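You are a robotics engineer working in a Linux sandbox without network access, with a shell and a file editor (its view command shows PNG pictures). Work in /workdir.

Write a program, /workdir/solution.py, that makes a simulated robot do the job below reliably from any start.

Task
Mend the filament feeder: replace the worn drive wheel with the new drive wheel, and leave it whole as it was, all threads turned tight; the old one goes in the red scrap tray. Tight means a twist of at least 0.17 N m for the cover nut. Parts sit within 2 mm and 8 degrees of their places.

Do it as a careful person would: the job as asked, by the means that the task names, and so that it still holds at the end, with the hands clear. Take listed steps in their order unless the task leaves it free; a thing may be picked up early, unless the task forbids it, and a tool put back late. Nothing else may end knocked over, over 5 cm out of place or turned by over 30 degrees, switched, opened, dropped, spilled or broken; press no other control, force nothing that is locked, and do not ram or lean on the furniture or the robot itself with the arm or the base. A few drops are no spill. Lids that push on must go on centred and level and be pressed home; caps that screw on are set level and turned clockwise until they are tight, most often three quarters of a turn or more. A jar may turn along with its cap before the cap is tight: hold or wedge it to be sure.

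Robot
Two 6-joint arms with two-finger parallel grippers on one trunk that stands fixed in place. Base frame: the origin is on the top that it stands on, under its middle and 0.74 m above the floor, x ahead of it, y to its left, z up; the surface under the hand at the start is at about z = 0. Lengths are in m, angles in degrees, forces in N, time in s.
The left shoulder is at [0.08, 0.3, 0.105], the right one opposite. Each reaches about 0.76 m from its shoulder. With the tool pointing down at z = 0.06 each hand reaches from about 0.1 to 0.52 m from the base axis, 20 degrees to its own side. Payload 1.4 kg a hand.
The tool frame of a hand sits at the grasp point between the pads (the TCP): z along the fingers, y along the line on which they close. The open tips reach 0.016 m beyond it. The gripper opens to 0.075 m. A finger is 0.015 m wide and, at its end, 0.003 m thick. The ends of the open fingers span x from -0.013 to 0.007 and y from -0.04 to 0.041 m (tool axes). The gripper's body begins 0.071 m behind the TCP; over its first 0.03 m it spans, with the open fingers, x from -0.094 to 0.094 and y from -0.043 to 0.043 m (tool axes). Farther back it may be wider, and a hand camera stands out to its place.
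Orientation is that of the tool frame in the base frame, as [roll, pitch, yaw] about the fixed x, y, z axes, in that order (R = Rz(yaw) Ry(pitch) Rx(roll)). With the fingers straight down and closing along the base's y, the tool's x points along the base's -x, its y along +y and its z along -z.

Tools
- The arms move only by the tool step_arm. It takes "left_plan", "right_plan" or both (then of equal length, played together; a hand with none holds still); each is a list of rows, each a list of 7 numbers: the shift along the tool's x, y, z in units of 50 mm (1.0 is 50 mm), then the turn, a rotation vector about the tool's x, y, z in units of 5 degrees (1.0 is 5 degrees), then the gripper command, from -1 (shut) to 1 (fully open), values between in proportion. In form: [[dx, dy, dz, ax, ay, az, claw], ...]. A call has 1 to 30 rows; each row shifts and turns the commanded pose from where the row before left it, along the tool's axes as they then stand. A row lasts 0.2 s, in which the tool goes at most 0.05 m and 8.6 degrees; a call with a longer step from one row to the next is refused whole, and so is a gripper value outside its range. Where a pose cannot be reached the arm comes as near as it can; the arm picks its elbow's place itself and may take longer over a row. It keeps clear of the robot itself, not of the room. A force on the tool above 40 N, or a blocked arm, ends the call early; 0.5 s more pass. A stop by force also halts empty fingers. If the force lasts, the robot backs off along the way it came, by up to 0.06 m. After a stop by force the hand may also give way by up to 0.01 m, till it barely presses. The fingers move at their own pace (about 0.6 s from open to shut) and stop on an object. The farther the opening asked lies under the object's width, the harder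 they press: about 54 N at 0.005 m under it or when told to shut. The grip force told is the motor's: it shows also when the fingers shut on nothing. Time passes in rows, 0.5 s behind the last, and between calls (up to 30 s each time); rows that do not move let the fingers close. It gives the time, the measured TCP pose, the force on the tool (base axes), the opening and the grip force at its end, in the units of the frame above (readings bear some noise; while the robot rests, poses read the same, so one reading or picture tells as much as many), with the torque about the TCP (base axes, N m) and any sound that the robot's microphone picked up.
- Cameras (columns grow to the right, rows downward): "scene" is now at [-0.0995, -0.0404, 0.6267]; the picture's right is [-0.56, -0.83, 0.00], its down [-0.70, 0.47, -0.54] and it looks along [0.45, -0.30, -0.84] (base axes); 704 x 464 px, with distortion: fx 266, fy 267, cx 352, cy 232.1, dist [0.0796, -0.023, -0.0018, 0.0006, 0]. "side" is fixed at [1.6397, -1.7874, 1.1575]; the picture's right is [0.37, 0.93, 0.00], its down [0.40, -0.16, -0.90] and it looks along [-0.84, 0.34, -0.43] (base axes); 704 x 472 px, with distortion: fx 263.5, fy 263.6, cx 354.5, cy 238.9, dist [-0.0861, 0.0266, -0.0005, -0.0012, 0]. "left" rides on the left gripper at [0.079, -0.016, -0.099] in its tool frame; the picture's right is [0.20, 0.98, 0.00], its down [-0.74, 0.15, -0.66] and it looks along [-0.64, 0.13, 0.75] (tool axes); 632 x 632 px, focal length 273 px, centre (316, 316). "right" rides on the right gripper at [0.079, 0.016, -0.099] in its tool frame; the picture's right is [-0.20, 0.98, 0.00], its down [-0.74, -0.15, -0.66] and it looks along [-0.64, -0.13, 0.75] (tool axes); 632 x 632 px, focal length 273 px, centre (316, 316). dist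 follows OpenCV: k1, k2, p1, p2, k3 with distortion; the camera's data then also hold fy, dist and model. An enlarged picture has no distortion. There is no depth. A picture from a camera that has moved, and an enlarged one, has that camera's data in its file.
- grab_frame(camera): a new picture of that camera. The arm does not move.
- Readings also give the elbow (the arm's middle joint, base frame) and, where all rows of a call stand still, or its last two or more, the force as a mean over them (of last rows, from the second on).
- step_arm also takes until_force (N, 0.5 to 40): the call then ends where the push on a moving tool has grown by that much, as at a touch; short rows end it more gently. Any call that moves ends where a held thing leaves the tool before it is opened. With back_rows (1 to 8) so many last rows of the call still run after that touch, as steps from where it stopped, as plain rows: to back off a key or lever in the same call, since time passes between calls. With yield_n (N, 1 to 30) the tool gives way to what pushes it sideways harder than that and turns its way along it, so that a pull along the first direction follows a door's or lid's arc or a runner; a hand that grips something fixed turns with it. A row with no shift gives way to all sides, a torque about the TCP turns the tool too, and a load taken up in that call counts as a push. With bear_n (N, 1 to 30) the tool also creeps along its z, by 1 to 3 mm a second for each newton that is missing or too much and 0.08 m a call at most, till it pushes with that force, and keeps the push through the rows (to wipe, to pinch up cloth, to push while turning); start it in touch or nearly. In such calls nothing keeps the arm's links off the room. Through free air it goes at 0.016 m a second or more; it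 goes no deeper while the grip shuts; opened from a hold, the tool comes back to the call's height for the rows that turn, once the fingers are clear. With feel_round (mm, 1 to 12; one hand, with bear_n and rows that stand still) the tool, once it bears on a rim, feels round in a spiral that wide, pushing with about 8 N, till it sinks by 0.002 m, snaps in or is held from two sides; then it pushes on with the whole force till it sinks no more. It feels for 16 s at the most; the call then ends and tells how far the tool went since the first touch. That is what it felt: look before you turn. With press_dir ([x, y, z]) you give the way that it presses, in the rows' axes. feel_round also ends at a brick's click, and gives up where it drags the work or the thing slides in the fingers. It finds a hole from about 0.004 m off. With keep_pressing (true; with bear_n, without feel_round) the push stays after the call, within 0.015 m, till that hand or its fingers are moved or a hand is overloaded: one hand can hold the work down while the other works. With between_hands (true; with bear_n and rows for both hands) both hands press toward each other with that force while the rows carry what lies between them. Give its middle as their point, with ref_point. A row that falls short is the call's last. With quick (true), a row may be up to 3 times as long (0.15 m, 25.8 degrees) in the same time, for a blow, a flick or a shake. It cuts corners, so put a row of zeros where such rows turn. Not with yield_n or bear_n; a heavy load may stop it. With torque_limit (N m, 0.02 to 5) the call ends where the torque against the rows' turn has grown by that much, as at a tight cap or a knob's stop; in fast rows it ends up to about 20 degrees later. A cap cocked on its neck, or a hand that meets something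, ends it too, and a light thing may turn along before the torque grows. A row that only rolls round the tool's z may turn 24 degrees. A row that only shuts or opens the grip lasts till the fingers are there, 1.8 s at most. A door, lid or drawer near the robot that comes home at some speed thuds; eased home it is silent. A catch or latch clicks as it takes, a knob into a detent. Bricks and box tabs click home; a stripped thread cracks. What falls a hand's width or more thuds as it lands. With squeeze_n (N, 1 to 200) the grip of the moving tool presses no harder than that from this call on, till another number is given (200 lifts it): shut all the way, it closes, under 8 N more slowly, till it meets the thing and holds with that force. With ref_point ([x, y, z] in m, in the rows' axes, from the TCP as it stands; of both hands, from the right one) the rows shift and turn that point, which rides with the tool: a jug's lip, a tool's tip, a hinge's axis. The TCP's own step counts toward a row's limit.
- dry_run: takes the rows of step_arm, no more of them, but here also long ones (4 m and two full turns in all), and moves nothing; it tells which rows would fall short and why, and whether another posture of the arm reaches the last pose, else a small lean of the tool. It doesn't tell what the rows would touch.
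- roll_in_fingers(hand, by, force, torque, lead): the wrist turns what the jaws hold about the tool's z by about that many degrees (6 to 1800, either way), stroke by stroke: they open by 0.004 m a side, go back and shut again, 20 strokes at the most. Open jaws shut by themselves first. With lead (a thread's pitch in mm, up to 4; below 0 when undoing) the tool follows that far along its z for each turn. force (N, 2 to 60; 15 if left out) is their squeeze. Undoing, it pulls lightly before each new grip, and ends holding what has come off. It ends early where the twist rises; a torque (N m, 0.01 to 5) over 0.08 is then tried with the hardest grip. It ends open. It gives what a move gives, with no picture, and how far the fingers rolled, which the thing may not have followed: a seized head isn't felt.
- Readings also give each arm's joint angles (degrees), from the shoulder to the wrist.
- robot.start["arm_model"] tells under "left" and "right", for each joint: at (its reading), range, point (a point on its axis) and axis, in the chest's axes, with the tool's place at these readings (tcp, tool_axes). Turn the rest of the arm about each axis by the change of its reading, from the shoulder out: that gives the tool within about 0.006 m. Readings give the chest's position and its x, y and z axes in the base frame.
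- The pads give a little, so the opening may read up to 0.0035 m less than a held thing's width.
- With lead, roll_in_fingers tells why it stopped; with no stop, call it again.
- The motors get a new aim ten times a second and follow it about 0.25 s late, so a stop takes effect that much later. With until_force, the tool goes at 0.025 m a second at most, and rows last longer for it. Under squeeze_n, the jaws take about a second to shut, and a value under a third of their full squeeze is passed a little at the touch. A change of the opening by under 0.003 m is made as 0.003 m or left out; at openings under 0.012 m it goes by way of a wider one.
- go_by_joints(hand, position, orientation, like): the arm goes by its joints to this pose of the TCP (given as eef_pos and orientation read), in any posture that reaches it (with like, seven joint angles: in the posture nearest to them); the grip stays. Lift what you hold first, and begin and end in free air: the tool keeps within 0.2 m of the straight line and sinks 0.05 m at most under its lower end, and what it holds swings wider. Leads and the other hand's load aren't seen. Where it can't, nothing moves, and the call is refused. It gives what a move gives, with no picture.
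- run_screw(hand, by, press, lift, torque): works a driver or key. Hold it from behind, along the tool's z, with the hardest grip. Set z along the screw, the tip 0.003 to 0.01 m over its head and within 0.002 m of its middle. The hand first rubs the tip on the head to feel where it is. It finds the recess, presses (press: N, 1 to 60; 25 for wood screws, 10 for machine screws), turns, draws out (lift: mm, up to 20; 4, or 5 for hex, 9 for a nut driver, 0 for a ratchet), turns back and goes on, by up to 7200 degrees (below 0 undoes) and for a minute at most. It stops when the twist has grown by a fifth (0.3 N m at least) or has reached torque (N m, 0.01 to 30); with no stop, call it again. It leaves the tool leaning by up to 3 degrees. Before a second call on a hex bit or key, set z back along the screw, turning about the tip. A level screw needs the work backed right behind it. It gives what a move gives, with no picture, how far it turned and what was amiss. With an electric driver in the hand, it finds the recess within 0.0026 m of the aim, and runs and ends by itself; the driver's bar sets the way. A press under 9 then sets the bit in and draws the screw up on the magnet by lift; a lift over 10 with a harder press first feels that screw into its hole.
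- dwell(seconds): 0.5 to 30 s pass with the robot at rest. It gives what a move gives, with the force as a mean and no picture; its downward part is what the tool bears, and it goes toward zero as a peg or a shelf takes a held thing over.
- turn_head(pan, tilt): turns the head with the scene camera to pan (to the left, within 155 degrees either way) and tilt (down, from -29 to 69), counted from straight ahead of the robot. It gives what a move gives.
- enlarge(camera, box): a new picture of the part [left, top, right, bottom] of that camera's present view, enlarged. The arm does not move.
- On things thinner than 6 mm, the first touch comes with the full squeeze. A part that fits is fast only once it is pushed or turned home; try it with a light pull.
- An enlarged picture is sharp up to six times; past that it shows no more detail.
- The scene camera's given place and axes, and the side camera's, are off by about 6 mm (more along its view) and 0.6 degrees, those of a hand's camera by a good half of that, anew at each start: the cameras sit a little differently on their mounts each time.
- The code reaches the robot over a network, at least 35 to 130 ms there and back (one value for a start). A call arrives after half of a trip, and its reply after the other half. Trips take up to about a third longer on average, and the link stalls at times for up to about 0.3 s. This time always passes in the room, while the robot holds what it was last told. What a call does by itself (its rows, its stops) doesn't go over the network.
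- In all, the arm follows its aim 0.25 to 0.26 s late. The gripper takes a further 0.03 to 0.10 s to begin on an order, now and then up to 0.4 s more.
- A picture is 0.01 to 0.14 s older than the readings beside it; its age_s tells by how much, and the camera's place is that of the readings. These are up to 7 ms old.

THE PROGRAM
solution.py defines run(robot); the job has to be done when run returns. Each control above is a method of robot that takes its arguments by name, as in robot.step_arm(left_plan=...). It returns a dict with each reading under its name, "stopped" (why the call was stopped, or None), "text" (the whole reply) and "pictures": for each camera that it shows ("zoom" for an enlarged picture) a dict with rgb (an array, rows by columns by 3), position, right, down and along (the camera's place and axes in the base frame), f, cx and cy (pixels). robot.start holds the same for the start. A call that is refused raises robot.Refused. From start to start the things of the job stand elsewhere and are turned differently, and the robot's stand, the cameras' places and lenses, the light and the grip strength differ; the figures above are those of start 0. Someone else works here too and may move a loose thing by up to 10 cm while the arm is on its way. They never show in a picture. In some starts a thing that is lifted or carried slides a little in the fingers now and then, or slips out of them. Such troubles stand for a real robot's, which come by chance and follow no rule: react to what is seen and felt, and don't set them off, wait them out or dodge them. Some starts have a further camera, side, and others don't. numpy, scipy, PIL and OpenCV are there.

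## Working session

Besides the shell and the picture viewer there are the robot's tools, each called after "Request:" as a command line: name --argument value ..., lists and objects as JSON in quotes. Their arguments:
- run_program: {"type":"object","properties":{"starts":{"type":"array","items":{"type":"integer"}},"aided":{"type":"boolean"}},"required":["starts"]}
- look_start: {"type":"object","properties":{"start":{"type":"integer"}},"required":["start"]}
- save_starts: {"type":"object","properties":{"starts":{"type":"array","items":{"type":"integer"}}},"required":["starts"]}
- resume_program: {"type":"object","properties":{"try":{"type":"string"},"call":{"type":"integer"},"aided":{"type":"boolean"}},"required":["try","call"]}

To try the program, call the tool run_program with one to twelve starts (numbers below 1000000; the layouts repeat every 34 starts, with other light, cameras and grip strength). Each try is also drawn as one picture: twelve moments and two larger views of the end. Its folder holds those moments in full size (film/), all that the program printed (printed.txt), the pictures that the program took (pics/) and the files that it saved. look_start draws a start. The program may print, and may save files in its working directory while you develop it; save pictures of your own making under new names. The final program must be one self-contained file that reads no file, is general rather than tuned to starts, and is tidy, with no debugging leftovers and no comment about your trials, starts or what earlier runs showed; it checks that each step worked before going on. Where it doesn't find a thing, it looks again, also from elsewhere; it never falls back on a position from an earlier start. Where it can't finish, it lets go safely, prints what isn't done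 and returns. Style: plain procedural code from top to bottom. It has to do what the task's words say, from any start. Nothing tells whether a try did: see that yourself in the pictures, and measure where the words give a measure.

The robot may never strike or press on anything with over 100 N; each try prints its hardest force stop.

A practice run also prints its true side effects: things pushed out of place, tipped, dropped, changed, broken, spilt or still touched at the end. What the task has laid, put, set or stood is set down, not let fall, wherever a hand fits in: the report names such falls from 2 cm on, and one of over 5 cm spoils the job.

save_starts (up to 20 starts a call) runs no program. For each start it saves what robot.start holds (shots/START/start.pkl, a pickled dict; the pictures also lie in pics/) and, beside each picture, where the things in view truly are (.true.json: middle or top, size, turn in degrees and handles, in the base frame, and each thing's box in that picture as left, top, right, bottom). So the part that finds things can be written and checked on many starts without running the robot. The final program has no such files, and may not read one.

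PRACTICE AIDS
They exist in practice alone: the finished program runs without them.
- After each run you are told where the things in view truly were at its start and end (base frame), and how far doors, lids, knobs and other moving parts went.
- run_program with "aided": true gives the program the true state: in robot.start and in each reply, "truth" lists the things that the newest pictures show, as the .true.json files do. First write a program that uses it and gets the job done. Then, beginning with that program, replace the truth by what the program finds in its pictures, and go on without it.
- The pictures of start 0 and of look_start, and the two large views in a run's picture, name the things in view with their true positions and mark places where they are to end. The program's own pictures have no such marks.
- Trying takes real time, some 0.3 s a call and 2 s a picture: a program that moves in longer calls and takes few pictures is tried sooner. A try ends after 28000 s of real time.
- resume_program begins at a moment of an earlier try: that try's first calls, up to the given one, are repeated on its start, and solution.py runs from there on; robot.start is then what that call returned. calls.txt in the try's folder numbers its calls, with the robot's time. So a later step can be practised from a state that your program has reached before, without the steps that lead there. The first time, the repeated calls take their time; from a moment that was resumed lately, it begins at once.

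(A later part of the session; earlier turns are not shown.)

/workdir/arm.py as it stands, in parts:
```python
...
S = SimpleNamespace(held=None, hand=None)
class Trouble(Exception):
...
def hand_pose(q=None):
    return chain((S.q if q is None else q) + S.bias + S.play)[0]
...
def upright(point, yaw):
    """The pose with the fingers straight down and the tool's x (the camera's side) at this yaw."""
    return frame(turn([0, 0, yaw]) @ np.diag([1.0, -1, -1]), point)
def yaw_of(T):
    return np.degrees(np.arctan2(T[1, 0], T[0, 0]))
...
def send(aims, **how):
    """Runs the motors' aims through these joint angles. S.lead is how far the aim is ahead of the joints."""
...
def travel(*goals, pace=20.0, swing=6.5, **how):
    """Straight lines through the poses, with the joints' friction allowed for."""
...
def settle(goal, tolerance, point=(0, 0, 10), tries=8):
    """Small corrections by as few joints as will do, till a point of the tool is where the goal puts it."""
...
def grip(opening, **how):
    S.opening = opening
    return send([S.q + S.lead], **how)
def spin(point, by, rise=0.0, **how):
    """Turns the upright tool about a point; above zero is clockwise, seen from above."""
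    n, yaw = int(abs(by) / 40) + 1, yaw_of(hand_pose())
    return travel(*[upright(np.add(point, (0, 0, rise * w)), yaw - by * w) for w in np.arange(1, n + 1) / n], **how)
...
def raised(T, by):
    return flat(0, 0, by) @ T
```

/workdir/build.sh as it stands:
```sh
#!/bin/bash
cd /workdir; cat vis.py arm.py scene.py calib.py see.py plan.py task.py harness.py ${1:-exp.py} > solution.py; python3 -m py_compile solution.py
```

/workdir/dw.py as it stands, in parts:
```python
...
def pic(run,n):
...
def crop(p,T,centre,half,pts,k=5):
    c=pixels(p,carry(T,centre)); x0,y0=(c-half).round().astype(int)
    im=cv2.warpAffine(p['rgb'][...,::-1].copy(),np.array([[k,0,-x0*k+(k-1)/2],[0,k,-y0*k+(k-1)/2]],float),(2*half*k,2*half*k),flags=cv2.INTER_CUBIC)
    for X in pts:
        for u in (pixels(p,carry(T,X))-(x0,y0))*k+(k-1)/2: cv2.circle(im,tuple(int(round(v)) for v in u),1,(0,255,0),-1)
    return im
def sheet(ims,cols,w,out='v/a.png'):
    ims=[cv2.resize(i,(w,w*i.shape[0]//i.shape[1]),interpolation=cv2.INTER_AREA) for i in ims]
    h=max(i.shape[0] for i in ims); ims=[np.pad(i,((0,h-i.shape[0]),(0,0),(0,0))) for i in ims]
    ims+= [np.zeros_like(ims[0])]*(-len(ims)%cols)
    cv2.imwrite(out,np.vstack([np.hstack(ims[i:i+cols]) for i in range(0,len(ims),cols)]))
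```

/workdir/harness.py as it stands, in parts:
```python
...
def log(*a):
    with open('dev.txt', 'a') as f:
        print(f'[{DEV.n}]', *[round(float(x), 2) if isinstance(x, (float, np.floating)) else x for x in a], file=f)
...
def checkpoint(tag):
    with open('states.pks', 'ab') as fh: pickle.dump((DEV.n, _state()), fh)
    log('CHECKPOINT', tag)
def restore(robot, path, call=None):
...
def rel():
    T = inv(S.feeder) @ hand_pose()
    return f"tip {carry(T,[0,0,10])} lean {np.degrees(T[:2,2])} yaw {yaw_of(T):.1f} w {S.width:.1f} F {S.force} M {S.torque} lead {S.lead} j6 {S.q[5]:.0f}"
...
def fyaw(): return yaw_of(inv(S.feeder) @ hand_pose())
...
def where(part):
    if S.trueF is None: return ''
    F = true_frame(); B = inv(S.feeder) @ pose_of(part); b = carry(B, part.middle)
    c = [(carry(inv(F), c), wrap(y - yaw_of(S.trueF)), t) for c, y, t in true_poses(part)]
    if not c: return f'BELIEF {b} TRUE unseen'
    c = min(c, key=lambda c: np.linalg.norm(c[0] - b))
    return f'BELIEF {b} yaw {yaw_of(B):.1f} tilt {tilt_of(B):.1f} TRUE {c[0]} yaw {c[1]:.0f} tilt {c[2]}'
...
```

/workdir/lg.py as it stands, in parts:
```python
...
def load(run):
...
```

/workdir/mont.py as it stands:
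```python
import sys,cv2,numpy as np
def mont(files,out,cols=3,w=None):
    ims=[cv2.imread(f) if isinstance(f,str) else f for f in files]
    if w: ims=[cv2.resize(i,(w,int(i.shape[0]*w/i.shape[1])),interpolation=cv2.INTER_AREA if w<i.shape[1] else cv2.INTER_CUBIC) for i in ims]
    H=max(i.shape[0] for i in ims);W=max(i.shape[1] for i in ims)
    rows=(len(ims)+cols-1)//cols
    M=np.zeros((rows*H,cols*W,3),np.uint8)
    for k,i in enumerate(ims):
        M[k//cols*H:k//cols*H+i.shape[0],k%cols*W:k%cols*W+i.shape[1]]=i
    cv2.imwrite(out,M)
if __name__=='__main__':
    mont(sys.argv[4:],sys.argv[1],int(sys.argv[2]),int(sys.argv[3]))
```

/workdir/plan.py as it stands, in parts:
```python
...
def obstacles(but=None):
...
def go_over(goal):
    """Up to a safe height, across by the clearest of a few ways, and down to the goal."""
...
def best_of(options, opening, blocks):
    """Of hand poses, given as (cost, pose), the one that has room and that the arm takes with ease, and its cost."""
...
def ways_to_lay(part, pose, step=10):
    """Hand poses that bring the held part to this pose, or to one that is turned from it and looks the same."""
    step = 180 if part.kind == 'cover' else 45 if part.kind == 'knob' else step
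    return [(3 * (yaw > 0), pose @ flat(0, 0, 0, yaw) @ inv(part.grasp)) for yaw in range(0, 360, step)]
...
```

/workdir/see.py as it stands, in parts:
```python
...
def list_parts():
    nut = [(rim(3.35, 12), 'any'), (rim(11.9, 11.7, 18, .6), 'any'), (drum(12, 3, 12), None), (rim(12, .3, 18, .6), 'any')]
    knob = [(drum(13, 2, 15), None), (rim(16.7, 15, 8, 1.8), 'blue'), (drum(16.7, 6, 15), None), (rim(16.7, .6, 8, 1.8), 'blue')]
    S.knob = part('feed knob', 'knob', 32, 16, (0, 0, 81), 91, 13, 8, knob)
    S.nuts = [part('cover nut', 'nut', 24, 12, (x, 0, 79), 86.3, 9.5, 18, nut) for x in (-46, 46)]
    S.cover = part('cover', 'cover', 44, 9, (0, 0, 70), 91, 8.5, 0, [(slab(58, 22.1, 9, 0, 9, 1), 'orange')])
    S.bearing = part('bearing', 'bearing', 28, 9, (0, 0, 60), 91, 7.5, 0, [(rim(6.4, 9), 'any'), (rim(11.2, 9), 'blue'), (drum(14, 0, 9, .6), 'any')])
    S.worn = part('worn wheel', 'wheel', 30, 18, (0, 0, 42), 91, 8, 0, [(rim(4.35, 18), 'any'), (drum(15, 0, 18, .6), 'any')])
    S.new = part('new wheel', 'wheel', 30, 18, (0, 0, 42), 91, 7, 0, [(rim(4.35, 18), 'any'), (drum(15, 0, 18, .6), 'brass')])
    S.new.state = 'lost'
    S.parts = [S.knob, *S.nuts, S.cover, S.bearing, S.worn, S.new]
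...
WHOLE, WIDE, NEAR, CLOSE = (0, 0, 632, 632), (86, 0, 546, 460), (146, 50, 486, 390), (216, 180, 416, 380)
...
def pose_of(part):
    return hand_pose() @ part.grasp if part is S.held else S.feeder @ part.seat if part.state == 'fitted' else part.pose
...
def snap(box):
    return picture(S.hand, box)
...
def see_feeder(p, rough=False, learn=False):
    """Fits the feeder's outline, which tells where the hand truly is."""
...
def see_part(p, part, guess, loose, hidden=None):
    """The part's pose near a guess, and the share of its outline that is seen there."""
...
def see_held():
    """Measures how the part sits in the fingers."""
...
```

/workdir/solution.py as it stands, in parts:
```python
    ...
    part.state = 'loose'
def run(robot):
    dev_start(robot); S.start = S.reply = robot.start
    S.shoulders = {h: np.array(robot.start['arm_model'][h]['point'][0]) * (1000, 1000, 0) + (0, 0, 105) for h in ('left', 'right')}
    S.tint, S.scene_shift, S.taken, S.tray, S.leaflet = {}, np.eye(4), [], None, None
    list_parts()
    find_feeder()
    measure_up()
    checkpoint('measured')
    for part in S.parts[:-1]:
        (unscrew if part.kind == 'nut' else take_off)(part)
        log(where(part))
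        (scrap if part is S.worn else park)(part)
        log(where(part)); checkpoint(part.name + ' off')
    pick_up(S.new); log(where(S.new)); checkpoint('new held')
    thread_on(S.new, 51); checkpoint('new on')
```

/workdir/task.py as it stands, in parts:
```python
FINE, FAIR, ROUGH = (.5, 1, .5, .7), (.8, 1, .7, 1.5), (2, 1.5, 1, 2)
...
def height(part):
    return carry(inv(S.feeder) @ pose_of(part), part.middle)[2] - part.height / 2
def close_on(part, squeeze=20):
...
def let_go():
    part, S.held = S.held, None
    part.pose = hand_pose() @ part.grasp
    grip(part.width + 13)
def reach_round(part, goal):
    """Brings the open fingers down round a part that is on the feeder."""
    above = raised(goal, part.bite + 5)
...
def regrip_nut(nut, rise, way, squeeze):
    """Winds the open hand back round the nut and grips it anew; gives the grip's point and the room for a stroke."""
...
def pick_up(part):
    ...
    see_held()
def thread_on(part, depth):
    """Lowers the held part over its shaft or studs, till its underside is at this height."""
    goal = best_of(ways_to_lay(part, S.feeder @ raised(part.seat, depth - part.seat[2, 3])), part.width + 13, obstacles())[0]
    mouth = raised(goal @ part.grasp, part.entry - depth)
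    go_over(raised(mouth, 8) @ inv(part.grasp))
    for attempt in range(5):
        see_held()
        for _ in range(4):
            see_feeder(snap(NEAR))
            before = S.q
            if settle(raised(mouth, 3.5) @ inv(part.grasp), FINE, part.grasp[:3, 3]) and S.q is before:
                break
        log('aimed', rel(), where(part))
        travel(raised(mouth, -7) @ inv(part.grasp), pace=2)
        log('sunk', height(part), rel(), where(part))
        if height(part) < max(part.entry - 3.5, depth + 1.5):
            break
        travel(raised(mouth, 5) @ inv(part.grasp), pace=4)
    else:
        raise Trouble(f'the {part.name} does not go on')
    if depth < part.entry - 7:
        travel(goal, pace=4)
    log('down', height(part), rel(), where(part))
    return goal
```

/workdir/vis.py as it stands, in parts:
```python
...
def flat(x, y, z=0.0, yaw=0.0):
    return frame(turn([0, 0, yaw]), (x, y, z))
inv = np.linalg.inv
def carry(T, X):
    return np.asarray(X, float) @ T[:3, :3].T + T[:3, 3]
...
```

```bash
cd /workdir && cat > d.sh <<'E'
#!/bin/bash
# d.sh RUN [exclude-regex]
for f in /workdir/runs/$(printf %03d $1)_*/dev.txt; do echo "== $f"; grep -Ev "${2:-^$}" $f | sed 's/lead \[[^]]*\]//; s/play \[.*//; s/  */ /g; s/\[ /[/g' | cut -c1-${3:-260}; done
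E
chmod +x d.sh; python3 - <<'E'
s=open('exp.py').read()
open('stub.py','w').write(s[:s.index('def run(')])
open('exp0.py','w').write(s[s.index('def run('):])
E
sed -i 's/harness.py \${1/harness.py stub.py ${1/' build.sh
cat > exp.py <<'E'
def run(robot):
    restore(robot, '020_start3', 321); S.start = pickle.load(open('/workdir/shots/3/start.pkl', 'rb'))
    part = S.new
    log(rel(), where(part))
    let_go(); part.state = 'fitted'
    T = hand_pose(); goal = upright(carry(S.feeder, (0, 0, 69 - 7 + 16)), yaw_of(T))
    travel(goal); snap(CLOSE); log(where(part))
    point = goal[:3, 3]
    spin(point, -35); settle(upright(point, yaw_of(hand_pose())), FAIR)
    close_on(part, 15); part.grasp = part.grasp @ flat(0, 0, 9)
    checkpoint('wheel regripped')
    for k in range(8):
        spin(point - (0, 0, 6), 10, swing=3); log(height(part), rel(), where(part))
        if height(part) < 48: break
    travel(upright(point - (0, 0, 12), yaw_of(hand_pose())), pace=3); log(height(part), rel(), where(part))
    let_go(); travel(raised(hand_pose(), 20)); snap(CLOSE); log(where(part)); checkpoint('wheel in')
    for part in (S.bearing, S.cover):
        pick_up(part); checkpoint(part.name + ' held')
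        goal = thread_on(part, part.seat[2, 3] - 1)
        for k in range(6):
            if height(part) < part.seat[2, 3] + 1.5: break
            travel(raised(hand_pose(), -10 - 5 * k), pace=4); log(height(part), rel(), where(part))
        let_go(); part.state = 'fitted'; travel(raised(hand_pose(), 20)); snap(CLOSE); log(where(part)); checkpoint(part.name + ' in')
    part = S.nuts[0]
    pick_up(part); checkpoint('nut held')
    thread_on(part, 84); checkpoint('nut on')
E
./build.sh
```

```text
(no output)
```

Request:
resume_program --try "020_start3" --call 321 --aided true

```text
start 3: the program crashed; ended at 672 s after 9 calls; force stops 0; side effects: none; picture: runs/021_start3/film.png
truly, at the start (base frame, m): new drive wheel middle [0.196, 0.101, 0.009], turned -111.0 degrees; feeder cover middle [0.311, 0.17, 0.074], turned -133.0 degrees; cover nut middle [0.342, 0.204, 0.085], turned -133.0 degrees; cover nut middle [0.28, 0.136, 0.085], turned -133.0 degrees; feed knob middle [0.311, 0.17, 0.089], turned -133.0 degrees; red scrap tray top [0.238, -0.037, 0.003], turned -147.0 degrees; notepad middle [0.252, -0.413, 0.004], turned -45.0 degrees; red scrap tray middle [0.238, -0.037, 0.015], turned -147.0 degrees; leaflet middle [0.572, 0.017, 0.133], turned -134.0 degrees
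truly, at the end (base frame, m): new drive wheel middle [0.311, 0.17, 0.051], turned -15.0 degrees; ball bearing middle [0.231, 0.244, 0.005], turned -133.0 degrees; feeder cover middle [0.373, 0.082, 0.004], turned -133.0 degrees; cover nut middle [0.364, 0.283, 0.006], turned -92.0 degrees; cover nut middle [0.156, 0.054, 0.006], turned 128.0 degrees; feed knob middle [0.281, 0.295, 0.008], turned -44.0 degrees; worn drive wheel middle [0.227, -0.039, 0.013], turned 110.0 degrees; red scrap tray top [0.238, -0.037, 0.003], turned -147.0 degrees; red scrap tray middle [0.238, -0.037, 0.015], turned -147.0 degrees; notepad middle [0.252, -0.413, 0.004], turned -45.0 degrees; leaflet middle [0.572, 0.017, 0.133], turned -134.0 degrees
Traceback (most recent call last):
  File "solution.py", line 910, in run
    close_on(part, 15); part.grasp = part.grasp @ flat(0, 0, 9)
    ~~~~~~~~^^^^^^^^^^
  File "solution.py", line 685, in close_on
    raise Trouble(f'the fingers missed the {part.name}')
<run_path>.Trouble: the fingers missed the new wheel
```

```bash
cd /workdir && ./d.sh 21 "feeder 0|feeder 1"
```

```text
== /workdir/runs/021_start3/dev.txt
[322] tip [0.33 0.22 56.87] lean [-0.2 0.53] yaw 179.5 w 29.3 F [-0.6 -0.6 -0.1] M [-0.03 0. -0.01] j6 67 BELIEF [-0.9 0.03 59.78] yaw -60.1 tilt 0.0 TRUE [0.73 0.68 60. ] yaw 120 tilt 0
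[326] BELIEF [0. 0. 51.] yaw -0.0 tilt 0.0 TRUE [0. 0. 51.] yaw 118 tilt 0
```

```bash
cd /workdir && python3 - <<'E'
s=open('exp.py').read()
s=s.replace("""    log(rel(), where(part))
    let_go()""","""    travel(raised(hand_pose(), 6)); spin(hand_pose()[:3, 3], 20); travel(raised(hand_pose(), -8), pace=3)
    log(rel(), where(part))
    let_go()""")
open('exp.py','w').write(s)
E
./build.sh
```

```text
(no output)
```

Request:
resume_program --try "020_start3" --call 321 --aided true

```text
start 3: the program crashed; ended at 751 s after 100 calls; force stops 0; side effects: feeder bearing is still touched; picture: runs/022_start3/film.png
truly, at the start (base frame, m): new drive wheel middle [0.196, 0.101, 0.009], turned -111.0 degrees; feeder cover middle [0.311, 0.17, 0.074], turned -133.0 degrees; cover nut middle [0.342, 0.204, 0.085], turned -133.0 degrees; cover nut middle [0.28, 0.136, 0.085], turned -133.0 degrees; feed knob middle [0.311, 0.17, 0.089], turned -133.0 degrees; red scrap tray top [0.238, -0.037, 0.003], turned -147.0 degrees; notepad middle [0.252, -0.413, 0.004], turned -45.0 degrees; red scrap tray middle [0.238, -0.037, 0.015], turned -147.0 degrees; leaflet middle [0.572, 0.017, 0.133], turned -134.0 degrees
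truly, at the end (base frame, m): new drive wheel middle [0.311, 0.17, 0.051], turned -69.0 degrees; ball bearing middle [0.311, 0.17, 0.093], turned -123.0 degrees; feeder cover middle [0.373, 0.082, 0.004], turned -133.0 degrees; cover nut middle [0.364, 0.283, 0.006], turned -92.0 degrees; cover nut middle [0.156, 0.054, 0.006], turned 128.0 degrees; feed knob middle [0.281, 0.295, 0.008], turned -44.0 degrees; worn drive wheel middle [0.227, -0.039, 0.013], turned 110.0 degrees; red scrap tray top [0.238, -0.037, 0.003], turned -147.0 degrees; red scrap tray middle [0.238, -0.037, 0.015], turned -147.0 degrees; notepad middle [0.252, -0.413, 0.004], turned -45.0 degrees; leaflet middle [0.572, 0.017, 0.133], turned -134.0 degrees
Traceback (most recent call last):
  File "solution.py", line 920, in run
    goal = thread_on(part, part.seat[2, 3] - 1)
  File "solution.py", line 808, in thread_on
    raise Trouble(f'the {part.name} does not go on')
<run_path>.Trouble: the bearing does not go on
```

```bash
cd /workdir && ./d.sh 22 "feeder 0|feeder 1"
```

```text
== /workdir/runs/022_start3/dev.txt
[325] tip [-0.02 -0.78 58.37] lean [-0.75 0.19] yaw 160.3 w 29.3 F [0.5 1.2 4.7] M [0. 0.04 0.02] j6 49 BELIEF [-1.21 -0.54 61.29] yaw -79.3 tilt 0.9 TRUE [0. 0. 61.] yaw 101 tilt 1
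[329] BELIEF [0. 0. 51.] yaw -0.0 tilt 0.0 TRUE [0. 0. 61.] yaw 101 tilt 1
[332] closed new wheel tip [0.16 -0.08 67.64] lean [-0.15 0.2 ] yaw -164.2 w 29.3 F [-0.6 0.4 0.6] M [0.02 0. -0.01] j6 83
[332] CHECKPOINT wheel regripped
[334] 50.91 tip [-0.08 -0.42 67.54] lean [-0.22 -0.39] yaw -173.7 w 29.3 F [-1.9 1.2 2.8] M [0.05 0.09 0.01] j6 73 BELIEF [-0.23 -0.45 59.91] yaw -9.5 tilt 0.6 TRUE [0.73 0.68 61. ] yaw 92 tilt 2
[336] 50.76 tip [0.18 -0.5 67.39] lean [-0.24 -0.5 ] yaw 176.7 w 29.3 F [-2. 0.3 3.5] M [0.06 0.01 0.05] j6 64 BELIEF [0.02 -0.52 59.76] yaw -19.1 tilt 0.8 TRUE [0.73 0.68 61. ] yaw 82 tilt 1
[338] 50.59 tip [0.75 -0.64 67.22] lean [-0.36 -0.45] yaw 167.2 w 29.3 F [-2. 1.7 2.9] M [0.03 0.02 0.01] j6 55 BELIEF [0.59 -0.64 59.59] yaw -28.6 tilt 0.8 TRUE [0.73 0.68 61. ] yaw 74 tilt 1
[340] 46.19 tip [0.59 -1.28 62.83] lean [-0.29 -0.19] yaw 157.7 w 29.3 F [-1.4 -0.4 0.2] M [0.03 0.03 0. ] j6 47 BELIEF [0.45 -1.23 55.19] yaw -38.1 tilt 0.5 TRUE [0.68 -0.73 56. ] yaw 64 tilt 1
[342] 41.2 tip [0.63 -0.75 57.84] lean [-0.23 -0.32] yaw 157.8 w 29.3 F [-0.2 0.3 1.1] M [-0.01 0.03 -0.02] j6 47 BELIEF [0.5 -0.71 50.2 ] yaw -38.0 tilt 0.6 TRUE [0. 0. 51.] yaw 64 tilt 1
[346] BELIEF [0. 0. 51.] yaw -0.0 tilt 0.0 TRUE [0. 0. 51.] yaw 64 tilt 0
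[346] CHECKPOINT wheel in
[350] see bearing 0.94 121 [0.15 -0.76 -0.7 -0.05 0.06 -0. ]
[356] closed bearing tip [1.56 107.97 8.89] lean [0.66 -1. ] yaw 169.8 w 27.0 F [0.2 -1. -0.4] M [0. -0.02 0.04] j6 46
[358] see bearing 0.99 198 [-0.28 -0.08 0.18 -0.19 -0.09 0. ]
[358] held [1.85 -0.13 14.2 ] [-1.04 -1.15] 27.0
[358] CHECKPOINT bearing held
[360] see bearing 1.0 200 [-0.11 0.01 0.12 -0.06 0.18 -0. ]
[360] held [1.96 -0.15 14.07] [-1.21 -1.06] 27.0
[367] aimed tip [1.49 0.42 103.04] lean [1.12 -1.34] yaw 179.9 w 27.0 F [-1.4 -0.1 0. ] M [0.05 -0.03 -0.01] j6 67 BELIEF [-0.38 0.18 98.94] yaw 9.9 tilt 0.3 TRUE [0. 0. 98.] yaw 10 tilt 1
[369] sunk 87.94 tip [1.12 0.37 96.54] lean [1.02 -1.24] yaw 179.8 w 27.0 F [0.2 0.9 5.8] M [0.04 0.02 0.01] j6 67 BELIEF [-0.76 0.15 92.44] yaw 9.8 tilt 0.3 TRUE [0. 0. 92.] yaw 10 tilt 0
[371] see bearing 1.0 200 [-0.03 0.01 0.04 0.03 0.02 -0. ]
[371] held [1.98 -0.15 14.03] [-1.23 -1.08] 27.0
[375] aimed tip [2.13 0.05 103.8 ] lean [1.28 -1.07] yaw -179.9 w 27.0 F [1.3 -0.3 1.3] M [0. 0.02 0. ] j6 68 BELIEF [0.24 -0.17 99.73] yaw 10.2 tilt 0.0 TRUE [1.41 -0.05 98. ] yaw 10 tilt 1
[377] sunk 88.36 tip [1.7 0.01 96.93] lean [1.19 -1.37] yaw -179.9 w 27.0 F [0.9 0.3 5.4] M [0.01 0.01 0.04] j6 68 BELIEF [-0.2 -0.24 92.86] yaw 10.2 tilt 0.3 TRUE [0. 0. 92.] yaw 10 tilt 1
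[379] see bearing 0.99 199 [-0.02 -0. 0.02 -0.01 0.04 -0. ]
[379] held [2. -0.15 14.01] [-1.28 -1.06] 27.0
[391] aimed tip [2.08 0.16 102.38] lean [1.29 -1.21] yaw -179.9 w 27.0 F [-1.7 0.1 -0.7] M [0.01 0.01 0. ] j6 68 BELIEF [0.17 -0.08 98.33] yaw 10.1 tilt 0.1 TRUE [1.41 -0.05 97. ] yaw 10 tilt 1
[393] sunk 91.44 tip [2.4 -1.38 100. ] lean [1.49 -1.51] yaw 180.0 w 27.0 F [-1. 0.9 5.1] M [0.07 0.05 0. ] j6 68 BELIEF [0.51 -1.64 95.94] yaw 10.0 tilt 0.5 TRUE [2.05 -2.19 96. ] yaw 10 tilt 1
[395] see bearing 1.0 200 [0.01 -0. -0.01 -0.07 0.03 0. ]
[395] held [1.99 -0.15 14.02] [-1.3 -0.99] 27.0
[401] aimed tip [1.9 0.61 103.23] lean [1.22 -1.09] yaw 179.9 w 27.0 F [-1.2 0.8 -2.2] M [-0.01 -0.06 0.02] j6 67 BELIEF [-0. 0.39 99.17] yaw 10.0 tilt 0.1 TRUE [0.73 0.68 98. ] yaw 10 tilt 1
[403] sunk 89.47 tip [1.48 0.77 98.03] lean [1.22 -1.09] yaw 179.9 w 27.0 F [0.1 0.2 6.5] M [0. 0.01 0.01] j6 67 BELIEF [-0.42 0.54 93.97] yaw 10.0 tilt 0.1 TRUE [0.73 0.68 94. ] yaw 10 tilt 0
[405] see bearing 1.0 200 [-0.01 0. 0.01 0.05 0.01 -0. ]
[405] held [2. -0.15 14.01] [-1.32 -1.04] 27.0
[418] aimed tip [1.88 0.56 103.33] lean [1.15 -1.02] yaw 179.9 w 27.0 F [1.3 -0.4 -0.5] M [0.01 -0.01 0. ] j6 67 BELIEF [-0.05 0.34 99.29] yaw 10.0 tilt 0.2 TRUE [0.73 0.68 98. ] yaw 10 tilt 0
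[420] sunk 88.71 tip [1.54 0.58 97.25] lean [1.26 -1.42] yaw 179.9 w 27.0 F [1.3 0.6 5.6] M [0.01 0.06 0. ] j6 67 BELIEF [-0.37 0.33 93.21] yaw 10.0 tilt 0.4 TRUE [0. 0. 93.] yaw 10 tilt 1
```

```bash
cd /workdir && python3 - <<'E'
s=open('task.py').read()
s=s[:s.index('def thread_on')]+'''def off_centre(part):
    return np.hypot(*(inv(S.feeder @ part.seat) @ pose_of(part))[:2, 3])
def thread_on(part, depth, pushes):
    """Lowers the held part over its shaft or studs till it has entered by this depth; gives the hand's pose for its seat."""
    seat = best_of(ways_to_lay(part, S.feeder @ raised(part.seat, 10 * (part.kind == 'wheel'))), part.width + 13, obstacles())[0] @ part.grasp
    seat[2, 3] = S.feeder[2, 3]
    go_over(raised(seat, part.entry + 8) @ inv(part.grasp))
    for attempt in range(8):
        see_held()
        for _ in range(3):
            see_feeder(snap(NEAR))
            before = S.q
            if settle(raised(seat, part.entry + 3.5) @ inv(part.grasp), FINE, part.grasp[:3, 3]) and S.q is before:
                break
        log('aimed', rel(), where(part))
        for push in pushes:
            travel(raised(seat, part.entry - push) @ inv(part.grasp), pace=2)
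            log('sunk', height(part), rel(), where(part))
            if height(part) < part.entry - depth and off_centre(part) < 2.5:
                return seat
            if off_centre(part) > 1.4:
                break
        travel(raised(seat, part.entry + 5) @ inv(part.grasp), pace=4)
    raise Trouble(f'the {part.name} does not go on')
def push_down(part, seat, level):
    """Brings the threaded part's underside down to this level, the harder the tighter it goes."""
    for push in range(1, 45, 6):
        travel(raised(seat, level - push) @ inv(part.grasp), pace=4)
        log('pushed', height(part), rel(), where(part))
        if height(part) < level + 1 or S.force[2] > 30:
            break
'''
s=s.replace("""    part.pose = hand_pose() @ part.grasp
    grip(""","""    part.pose = hand_pose() @ part.grasp
    if abs(S.force[2]) > 3:
        send([S.q] * 2)
    grip(""")
open('task.py','w').write(s)
E
cat > exp.py <<'E'
def run(robot):
    restore(robot, '022_start3', 358); S.start = pickle.load(open('/workdir/shots/3/start.pkl', 'rb'))
    for part in (S.bearing, S.cover):
        if not S.held: pick_up(part)
        checkpoint(part.name + ' held')
        if part is S.bearing: grip(0, squeeze_n=200)
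        seat = thread_on(part, 4, (7, 15, 23, 30) if part is S.bearing else (12,))
        push_down(part, seat, part.seat[2, 3])
        let_go(); part.state = 'fitted'; travel(raised(hand_pose(), 20)); snap(CLOSE); log(where(part)); checkpoint(part.name + ' in')
    part = S.nuts[0]
    pick_up(part); checkpoint('nut held')
    thread_on(part, -1, (5,)); checkpoint('nut on')
    let_go(); part.state = 'fitted'; snap(CLOSE); log(where(part))
    turned = 0
    for k in range(8):
        point, by = regrip_nut(part, 6 - turned / 360, 1, 12)
        if k < 2: point = point - (0, 0, 5)
        spin(point, by, -by / 360); turned += by
        log('turned', turned, rel(), where(part))
    checkpoint('nut down')
E
./build.sh
```

```text
(no output)
```

Request:
resume_program --try "022_start3" --call 358 --aided true

```text
start 3: the program ran to its end; ended at 976 s after 151 calls; force stops 0; side effects: feeder nut is still touched; picture: runs/023_start3/film.png
truly, at the start (base frame, m): new drive wheel middle [0.196, 0.101, 0.009], turned -111.0 degrees; feeder cover middle [0.311, 0.17, 0.074], turned -133.0 degrees; cover nut middle [0.342, 0.204, 0.085], turned -133.0 degrees; cover nut middle [0.28, 0.136, 0.085], turned -133.0 degrees; feed knob middle [0.311, 0.17, 0.089], turned -133.0 degrees; red scrap tray top [0.238, -0.037, 0.003], turned -147.0 degrees; notepad middle [0.252, -0.413, 0.004], turned -45.0 degrees; red scrap tray middle [0.238, -0.037, 0.015], turned -147.0 degrees; leaflet middle [0.572, 0.017, 0.133], turned -134.0 degrees
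truly, at the end (base frame, m): new drive wheel middle [0.311, 0.17, 0.051], turned -69.0 degrees; feeder cover middle [0.311, 0.17, 0.074], turned -132.0 degrees; cover nut middle [0.364, 0.283, 0.006], turned -92.0 degrees; cover nut middle [0.28, 0.136, 0.086], turned 52.0 degrees; feed knob middle [0.281, 0.295, 0.008], turned -44.0 degrees; worn drive wheel middle [0.227, -0.039, 0.013], turned 110.0 degrees; red scrap tray top [0.238, -0.037, 0.003], turned -147.0 degrees; red scrap tray middle [0.238, -0.037, 0.015], turned -147.0 degrees; notepad middle [0.252, -0.413, 0.004], turned -45.0 degrees; leaflet middle [0.572, 0.017, 0.133], turned -134.0 degrees
```

```bash
cd /workdir && ./d.sh 23 "feeder 0|feeder 1|see "
```

```text
== /workdir/runs/023_start3/dev.txt
[358] CHECKPOINT bearing held
[361] held [1.97 -0.1 14.05] [-1.25 -1.08] 26.6
[367] aimed tip [1.96 0.35 102.49] lean [1.06 -1.14] yaw -179.7 w 26.6 F [-0.7 0.1 0. ] M [-0.01 -0.01 0.02] j6 68 BELIEF [0.07 0.16 98.41] yaw 10.4 tilt 0.2 TRUE [1.41 -0.05 98. ] yaw 11 tilt 0
[369] sunk 89.61 tip [1.76 0.13 98.2 ] lean [1.16 -1.24] yaw -179.6 w 26.6 F [1.1 0.1 5.6] M [0.02 0.03 -0.01] j6 68 BELIEF [-0.13 -0.07 94.11] yaw 10.5 tilt 0.2 TRUE [1.41 -0.05 94. ] yaw 11 tilt 0
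[371] sunk 87.35 tip [1.47 -0.22 95.94] lean [1.17 -1.74] yaw -179.6 w 26.6 F [0.7 0.5 11.3] M [0.05 0.01 0.04] j6 68 BELIEF [-0.42 -0.46 91.85] yaw 10.5 tilt 0.7 TRUE [0.68 -0.73 91. ] yaw 11 tilt 1
[373] sunk 84.57 tip [1.53 -0.34 93.15] lean [1.07 -1.95] yaw -179.8 w 26.6 F [-0.2 1.8 14.1] M [0.06 0.02 0.01] j6 67 BELIEF [-0.36 -0.58 89.07] yaw 10.2 tilt 0.9 TRUE [0. 0. 89.] yaw 10 tilt 1
[375] pushed 76.4 tip [1.36 0.07 84.98] lean [1.18 -2.45] yaw -179.8 w 26.6 F [-1.7 3.4 14. ] M [0. 0.01 -0.02] j6 67 BELIEF [-0.52 -0.21 80.9 ] yaw 10.2 tilt 1.4 TRUE [0. 0. 81.] yaw 10 tilt 2
[377] pushed 72.51 tip [1.43 -0.02 81.09] lean [1.18 -2.55] yaw -179.8 w 26.6 F [-0.9 1.5 15. ] M [0.03 0.04 0.03] j6 67 BELIEF [-0.45 -0.31 77.01] yaw 10.2 tilt 1.5 TRUE [0. 0. 77.] yaw 10 tilt 2
[379] pushed 66.81 tip [1.44 0.11 75.4 ] lean [1.18 -2.55] yaw -179.8 w 26.6 F [-0.9 2. 14.7] M [0.03 0.05 -0.02] j6 67 BELIEF [-0.44 -0.18 71.31] yaw 10.2 tilt 1.5 TRUE [0. 0. 72.] yaw 10 tilt 2
[381] pushed 60.01 tip [1.65 -0.24 68.6 ] lean [1.18 -2.45] yaw -179.8 w 26.6 F [-0.7 1.8 15.2] M [0.12 0.11 0.02] j6 67 BELIEF [-0.24 -0.53 64.51] yaw 10.2 tilt 1.4 TRUE [0. 0. 65.] yaw 10 tilt 2
[386] BELIEF [0. 0. 64.5] yaw -0.0 tilt 0.0 TRUE [0. 0. 65.] yaw 10 tilt 2
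[386] CHECKPOINT bearing in
[396] closed cover tip [-20.71 -106.51 7.44] lean [-0.65 0.17] yaw 179.6 w 43.3 F [-0.3 1.1 1.1] M [0.03 -0.05 0.02] j6 76
[398] held [2.43 0.01 12.71] [-0.13 -0.06] 43.3
[398] CHECKPOINT cover held
[400] held [3.57 -0.08 12.4 ] [0.5 -0.09] 43.3
[409] aimed tip [3.64 0.24 101.66] lean [-0.23 -0.19] yaw -179.9 w 43.3 F [-0.7 0.4 0.1] M [-0.02 0. -0.02] j6 67 BELIEF [0.07 0.15 99.27] yaw -0.1 tilt 0.3 TRUE [0. 0. 100.] yaw 0 tilt 1
[411] sunk 78.39 tip [3.88 -0.63 85.27] lean [-0.33 -0.19] yaw 180.0 w 43.3 F [0.2 -0.6 0.1] M [0.01 0.01 0.01] j6 67 BELIEF [0.3 -0.72 82.89] yaw -0.2 tilt 0.2 TRUE [0.68 -0.73 83. ] yaw 0 tilt 1
[413] pushed 69.49 tip [3.21 0.55 76.36] lean [-0.43 0.01] yaw 180.0 w 43.3 F [0.5 0. 1.8] M [0.01 0.04 0.04] j6 67 BELIEF [-0.38 0.47 73.99] yaw -0.2 tilt 0.1 TRUE [0. 0. 75.] yaw 0 tilt 0
[417] BELIEF [0. 0. 74.5] yaw -0.0 tilt 0.0 TRUE [0. 0. 74.] yaw 0 tilt 0
[417] CHECKPOINT cover in
[424] closed cover nut tip [-194.28 35.71 8.78] lean [-0.52 0.29] yaw 73.4 w 22.8 F [-1.1 0.5 3.3] M [-0.06 0.05 0.04] j6 9
[426] held [0.78 -0.09 10.39] [-1.51 0.53] 22.8
[426] CHECKPOINT nut held
[428] held [0.95 -0.1 10.3 ] [-1.92 0.44] 22.8
[439] aimed tip [-46.08 -1.32 96.53] lean [-0.24 -2.03] yaw 72.8 w 22.8 F [-0.2 -1.3 0.7] M [0.02 -0.01 0. ] j6 -19 BELIEF [-45.89 -0.39 96.2 ] yaw 0.1 tilt 0.1 TRUE [-46.06 -1.93 94. ] yaw -97 tilt 2
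[441] sunk 86.89 tip [-45.8 -0.45 93.23] lean [-0.08 -2.18] yaw 72.8 w 22.8 F [2.5 -0.5 8.9] M [-0.05 0.18 0. ] j6 -19 BELIEF [-45.61 0.47 92.89] yaw 0.1 tilt 0.2 TRUE [-46.01 -0.52 91. ] yaw -109 tilt 0
[441] CHECKPOINT nut on
[445] BELIEF [-46. 0. 85.] yaw -0.0 tilt 0.0 TRUE [-46.01 -0.52 91. ] yaw -109 tilt 0
[450] closed cover nut tip [-45.85 1. 92.87] lean [0.07 0.32] yaw -148.3 w 23.2 F [0.5 0.9 0.5] M [0. 0.01 0. ] j6 108
[453] turned 235 tip [-46.09 0.46 91.86] lean [-0.05 -0.76] yaw -22.7 w 23.2 F [0.3 -1.5 3.4] M [-0.1 0. 0.07] j6 -109 BELIEF [-45.49 0.16 90. ] yaw 125.6 tilt 0.7 TRUE [-46.01 -0.52 90. ] yaw 20 tilt 0
[461] closed cover nut tip [-46.47 0.66 92.91] lean [-0.08 -0.2 ] yaw -146.7 w 23.2 F [0.1 1.6 0.3] M [-0.02 0. 0.01] j6 110
[464] turned 470 tip [-45.71 0.1 91.71] lean [0.04 -0.73] yaw -20.5 w 23.2 F [-0.1 -1. 2.8] M [-0.03 0.05 0.03] j6 -107 BELIEF [-45.75 0.09 89.15] yaw 126.2 tilt 0.8 TRUE [-46.01 -0.52 89. ] yaw 146 tilt 0
[468] closed cover nut tip [-46.23 0.87 92.39] lean [0.13 -0.15] yaw -146.1 w 23.2 F [1.2 0.4 -0.4] M [-0.03 -0.03 0. ] j6 110
[471] turned 705 tip [-46.3 0.21 91.95] lean [-0.52 -0.53] yaw -20.1 w 23.2 F [0.3 -0.9 0.3] M [-0.09 -0.05 0.06] j6 -107 BELIEF [-46.04 0.1 89.25] yaw 126.0 tilt 0.9 TRUE [-46.01 -0.52 89. ] yaw -87 tilt 0
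[476] closed cover nut tip [-45.63 1.01 91.48] lean [0.02 0.04] yaw -148.4 w 23.2 F [0.2 0.5 0.2] M [-0.03 0. 0. ] j6 108
[479] turned 940 tip [-46.54 0.43 91.13] lean [-0.18 -0.26] yaw -22.2 w 23.2 F [1. -0.6 0.1] M [-0.14 -0.01 0.04] j6 -109 BELIEF [-45.77 0.1 88.69] yaw 126.2 tilt 0.3 TRUE [-46.01 -0.52 88. ] yaw 40 tilt 0
[484] closed cover nut tip [-46.07 0.51 91.11] lean [-0.2 -0.02] yaw -146.1 w 23.2 F [0.1 -0.3 0.5] M [-0.03 0. 0.01] j6 110
[487] turned 1175 tip [-45.96 0.1 90.9 ] lean [-0.14 -0.33] yaw -19.8 w 23.2 F [0.4 0.1 -0.3] M [-0.12 -0.02 0.04] j6 -106 BELIEF [-45.76 0.01 88.18] yaw 126.3 tilt 0.3 TRUE [-46.01 -0.52 88. ] yaw 165 tilt 0
[492] closed cover nut tip [-45.84 0.98 90.27] lean [0.13 0.24] yaw -148.4 w 22.8 F [-0.4 0. 1.3] M [0.04 0.03 0. ] j6 108
[495] turned 1410 tip [-46.28 0.25 90.35] lean [-0.31 -0.32] yaw -22.2 w 22.8 F [1.1 -0.5 -0.2] M [-0.12 -0.08 0.08] j6 -109 BELIEF [-45.69 -0.02 87.82] yaw 126.2 tilt 0.3 TRUE [-46.01 -0.52 87. ] yaw -68 tilt 0
[499] closed cover nut tip [-47.8 -0.14 90.52] lean [-0.28 -0.24] yaw -147.9 w 23.2 F [2.2 -0.3 0. ] M [0.01 0.05 0. ] j6 109
[502] turned 1645 tip [-44.78 -0.53 89.8 ] lean [0.28 -0.44] yaw -22.0 w 23.2 F [0.9 -0.5 0.3] M [-0.08 -0.04 0.06] j6 -109 BELIEF [-46.27 0.06 86.36] yaw 125.9 tilt 0.4 TRUE [-46.01 -0.52 86. ] yaw 59 tilt 0
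[506] closed cover nut tip [-46.15 1.09 89.09] lean [-0.01 0.07] yaw -147.4 w 23.2 F [2.8 0.3 0.3] M [0.04 0.08 -0.02] j6 109
[509] turned 1880 tip [-46.45 0.13 88.64] lean [-0.47 -0.14] yaw -21.4 w 23.2 F [1.1 -0.3 -0.2] M [-0.17 -0.05 0.02] j6 -108 BELIEF [-46.04 -0.05 85.98] yaw 126.0 tilt 0.4 TRUE [-46.01 -0.52 86. ] yaw -175 tilt 0
[509] CHECKPOINT nut down
```

```bash
cd /workdir && ./d.sh 23 | sed -n '/^.417/,/^.445/p' | grep -E "feeder|see"; cat > t9.py <<'E'
exec(open('dw.py').read())
np.set_printoptions(suppress=True,linewidth=200,precision=2)
ims=[]
for run,n in ((23,426),(23,428),(20,125),(20,226)):
    p=pic(run,n); part=S.held
    pose,sh=see_part(p,part,pose_of(part),(3,3,3,3,3,1))
    G=inv(hand_pose())@pose; print(carry(G,part.middle),np.degrees(G[:2,2]))
    ims.append(crop(p,p['view']@pose,part.middle,130,[X[::2] for X,c in part.model if c],2))
sheet(ims,4,400)
E
python3 t9.py
```

```text
[421] see cover nut 0.98 59 [-1.62 -0.67 -1.18 0.08 0.02 0.43]
[426] see cover nut 0.74 76 [0.18 -0.01 -0.27 0.55 0.24 0.56]
[426] see cover nut 0.85 90 [0.17 1.15 1.07 1.9 0.83 3.47]
[428] see cover nut 0.96 103 [0.06 0.16 0.09 0.36 -0.22 -2.52]
[429] feeder 0.86 266 [0.08 0.78 -0.53 -0.39 -0.25 0.09] 
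[433] feeder 0.93 275 [-0.5 -0.7 0.29 -0.63 -0.01 -0.01] 
[437] feeder 0.95 294 [0.15 0.78 0.65 -0.33 -0.11 0.09] 
see cover nut 0.8584905660377359 91 [0.32 0.87 0.8  1.51 0.21 0.58]
[ 0.55  0.05 10.67] [-1.26 -0.11]
see cover nut 0.9629629629629629 104 [ 0.1   0.28  0.27  0.37 -0.52 -2.39]
[ 1.08 -0.09 10.12] [-2.03  0.16]
see cover nut 0.9074074074074074 98 [ 1.88 -0.74  1.28 -0.46 -1.68 -0.81]
[ 1.67 -0.12 11.59] [-2.33 -0.09]
see cover nut 0.9904761904761905 104 [0.86 0.06 0.66 0.2  0.04 2.37]
[ 1.45 -0.13 10.91] [0.3  0.18]
```

View /workdir/v/a.png

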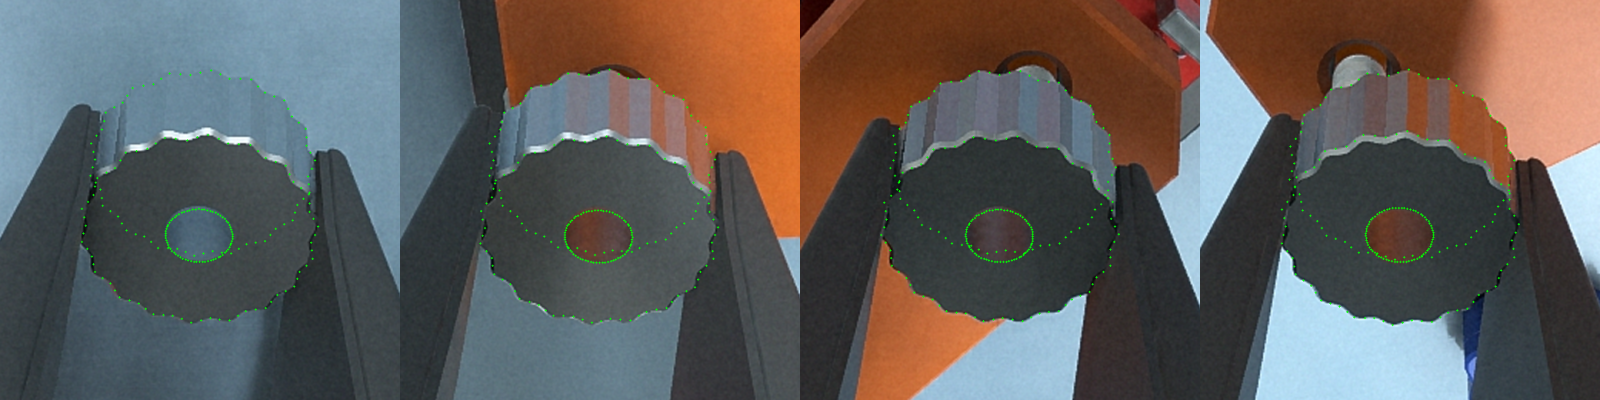

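```bash
cd /workdir && sed -i 's/rim(11.9, 11.7, 18, .6)/rim(12.08, 11.7, 18, .6)/; s/rim(12, .3, 18, .6)/rim(12.18, .3, 18, .6)/; s/16\.7, /17, /g; s/drum(15, 0, 18, .6)/drum(15.1, 0, 18, .6)/g; s/rim(6.4, 9)/rim(6.45, 9)/; s/rim(11.2, 9)/rim(11.28, 9)/; s/drum(14, 0, 9, .6)/drum(14.1, 0, 9, .6)/' see.py
cat > exp.py <<'E'
def run(robot):
    restore(robot, '023_start3', 509); S.start = pickle.load(open('/workdir/shots/3/start.pkl', 'rb'))
    part = S.nuts[0]
    def show(tag): log(tag, S.torque[2], 'lead6', S.lead[5], 'yaw', fyaw(), S.reply[S.hand + '_gripper_force'], where(part).split('TRUE')[1])
    for k in range(2):
        point, by = regrip_nut(part, .5, 1, 6)
        y = yaw_of(hand_pose())
        for j in range(1, 8):
            travel(upright(point, y - 30 * j)); show('light')
    checkpoint('snug')
    point, by = regrip_nut(part, 0, 1, 200)
    y = yaw_of(hand_pose())
    for j in range(1, 25):
        travel(upright(point, y - (j if j < 12 else 12 + 3 * (j - 12)))); show('hard')
E
./build.sh
```

```text
(no output)
```

Request:
resume_program --try "023_start3" --call 509 --aided true

```text
start 3: the program ran to its end; ended at 1077 s after 93 calls; force stops 0; side effects: feeder nut is still touched; picture: runs/024_start3/film.png
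truly, at the start (base frame, m): new drive wheel middle [0.196, 0.101, 0.009], turned -111.0 degrees; feeder cover middle [0.311, 0.17, 0.074], turned -133.0 degrees; cover nut middle [0.342, 0.204, 0.085], turned -133.0 degrees; cover nut middle [0.28, 0.136, 0.085], turned -133.0 degrees; feed knob middle [0.311, 0.17, 0.089], turned -133.0 degrees; red scrap tray top [0.238, -0.037, 0.003], turned -147.0 degrees; notepad middle [0.252, -0.413, 0.004], turned -45.0 degrees; red scrap tray middle [0.238, -0.037, 0.015], turned -147.0 degrees; leaflet middle [0.572, 0.017, 0.133], turned -134.0 degrees
truly, at the end (base frame, m): feeder cover middle [0.311, 0.17, 0.074], turned -133.0 degrees; cover nut middle [0.364, 0.283, 0.006], turned -92.0 degrees; cover nut middle [0.28, 0.136, 0.085], turned 119.0 degrees; feed knob middle [0.281, 0.295, 0.008], turned -44.0 degrees; worn drive wheel middle [0.227, -0.039, 0.013], turned 110.0 degrees; red scrap tray top [0.238, -0.037, 0.003], turned -147.0 degrees; red scrap tray middle [0.238, -0.037, 0.015], turned -147.0 degrees; notepad middle [0.252, -0.413, 0.004], turned -45.0 degrees; leaflet middle [0.572, 0.017, 0.133], turned -134.0 degrees
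```

```bash
cd /workdir && ./d.sh 24 "feeder 0|feeder 1|see "
```

```text
== /workdir/runs/024_start3/dev.txt
[514] closed cover nut tip [-46.3 0.71 87.87] lean [-0.02 0.27] yaw -148.2 w 23.2 F [-1.1 0.4 0.4] M [-0.01 0.02 0.02] j6 108
[516] light 0.07 lead6 -1.13 yaw -177.72 6.1 [-46.01 -0.52 86. ] yaw 156 tilt 0
[518] light 0.02 lead6 -1.13 yaw 152.37 6.7 [-46.01 -0.52 85. ] yaw 126 tilt 0
[520] light 0.05 lead6 -1.22 yaw 122.46 7.0 [-46.01 -0.52 85. ] yaw 97 tilt 0
[522] light 0.05 lead6 -1.11 yaw 92.35 6.7 [-46.01 -0.52 85. ] yaw 67 tilt 0
[524] light 0.07 lead6 -1.0 yaw 62.25 6.7 [-46.01 -0.52 85. ] yaw 38 tilt 0
[526] light 0.07 lead6 -1.11 yaw 32.46 7.1 [-46.01 -0.52 85. ] yaw 8 tilt 0
[528] light 0.05 lead6 -1.32 yaw 2.46 6.5 [-46.01 -0.52 85. ] yaw -21 tilt 0
[533] closed cover nut tip [-46.52 0.5 87.98] lean [0.03 0.19] yaw -148.0 w 23.2 F [0.5 0.5 0.1] M [0.01 0.07 -0.08] j6 108
[535] light 0.05 lead6 -1.08 yaw -177.42 10.0 [-46.01 -0.52 85. ] yaw -50 tilt 0
[537] light 0.03 lead6 -1.24 yaw 152.77 9.6 [-46.01 -0.52 85. ] yaw -79 tilt 0
[539] light 0.06 lead6 -1.45 yaw 122.96 5.6 [-46.01 -0.52 85. ] yaw -93 tilt 0
[541] light 0.07 lead6 -1.49 yaw 93.05 5.5 [-46.01 -0.52 85. ] yaw -93 tilt 0
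[543] light 0.09 lead6 -1.55 yaw 63.15 6.7 [-46.01 -0.52 85. ] yaw -93 tilt 0
[545] light 0.09 lead6 -1.51 yaw 33.05 6.6 [-46.01 -0.52 85. ] yaw -93 tilt 0
[547] light 0.04 lead6 -1.71 yaw 3.06 5.7 [-46.01 -0.52 85. ] yaw -93 tilt 0
[547] CHECKPOINT snug
[554] closed cover nut tip [-45.6 0.5 87.19] lean [-0.06 0.15] yaw -147.4 w 22.4 F [1.3 -0.7 0.4] M [0.02 0.05 0.04] j6 109
[556] hard 0.12 lead6 -1.24 yaw -147.83 53.5 [-46.01 -0.52 85. ] yaw -93 tilt 0
[558] hard 0.24 lead6 -2.21 yaw -147.73 54.4 [-46.01 -0.52 85. ] yaw -94 tilt 0
[560] hard 0.24 lead6 -1.85 yaw -149.02 53.8 [-46.01 -0.52 85. ] yaw -95 tilt 0
[562] hard 0.27 lead6 -2.15 yaw -149.82 54.3 [-46.01 -0.52 85. ] yaw -96 tilt 0
[564] hard 0.3 lead6 -2.09 yaw -150.82 54.1 [-46.01 -0.52 85. ] yaw -97 tilt 0
[566] hard 0.3 lead6 -2.26 yaw -151.62 53.5 [-46.01 -0.52 85. ] yaw -97 tilt 0
[568] hard 0.28 lead6 -2.26 yaw -152.91 54.4 [-46.01 -0.52 85. ] yaw -98 tilt 0
[570] hard 0.31 lead6 -2.83 yaw -153.22 54.1 [-46.01 -0.52 85. ] yaw -98 tilt 0
[572] hard 0.3 lead6 -2.75 yaw -154.21 53.6 [-46.01 -0.52 85. ] yaw -99 tilt 0
[574] hard 0.37 lead6 -2.76 yaw -155.22 54.3 [-46.01 -0.52 85. ] yaw -100 tilt 0
[576] hard 0.34 lead6 -2.64 yaw -156.31 54.8 [-46.01 -0.52 85. ] yaw -101 tilt 0
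[578] hard 0.39 lead6 -3.26 yaw -156.72 54.0 [-46.01 -0.52 85. ] yaw -101 tilt 0
[580] hard 0.43 lead6 -3.51 yaw -159.51 53.7 [-46.01 -0.52 85. ] yaw -103 tilt 0
[582] hard 0.44 lead6 -2.9 yaw -163.11 53.8 [-46.01 -0.52 85. ] yaw -105 tilt 0
[584] hard 0.4 lead6 -2.77 yaw -166.11 53.7 [-46.01 -0.52 85. ] yaw -105 tilt 0
[586] hard 0.35 lead6 -2.67 yaw -169.41 54.3 [-46.01 -0.52 85. ] yaw -105 tilt 0
[588] hard 0.37 lead6 -2.52 yaw -172.21 54.0 [-46.01 -0.52 85. ] yaw -105 tilt 0
[590] hard 0.43 lead6 -2.95 yaw -175.01 54.2 [-46.01 -0.52 85. ] yaw -105 tilt 0
[592] hard 0.53 lead6 -3.32 yaw -177.51 54.6 [-46.01 -0.52 85. ] yaw -106 tilt 0
[594] hard 0.5 lead6 -3.42 yaw 179.68 53.8 [-46.01 -0.52 85. ] yaw -107 tilt 0
[596] hard 0.51 lead6 -3.22 yaw 176.49 53.6 [-46.01 -0.52 85. ] yaw -108 tilt 0
[598] hard 0.42 lead6 -3.18 yaw 173.47 54.2 [-46.01 -0.52 85. ] yaw -108 tilt 0
[600] hard 0.36 lead6 -2.86 yaw 170.19 53.3 [-46.01 -0.52 85. ] yaw -108 tilt 0
[602] hard 0.28 lead6 -2.52 yaw 166.78 53.9 [-46.01 -0.52 85. ] yaw -108 tilt 0
```

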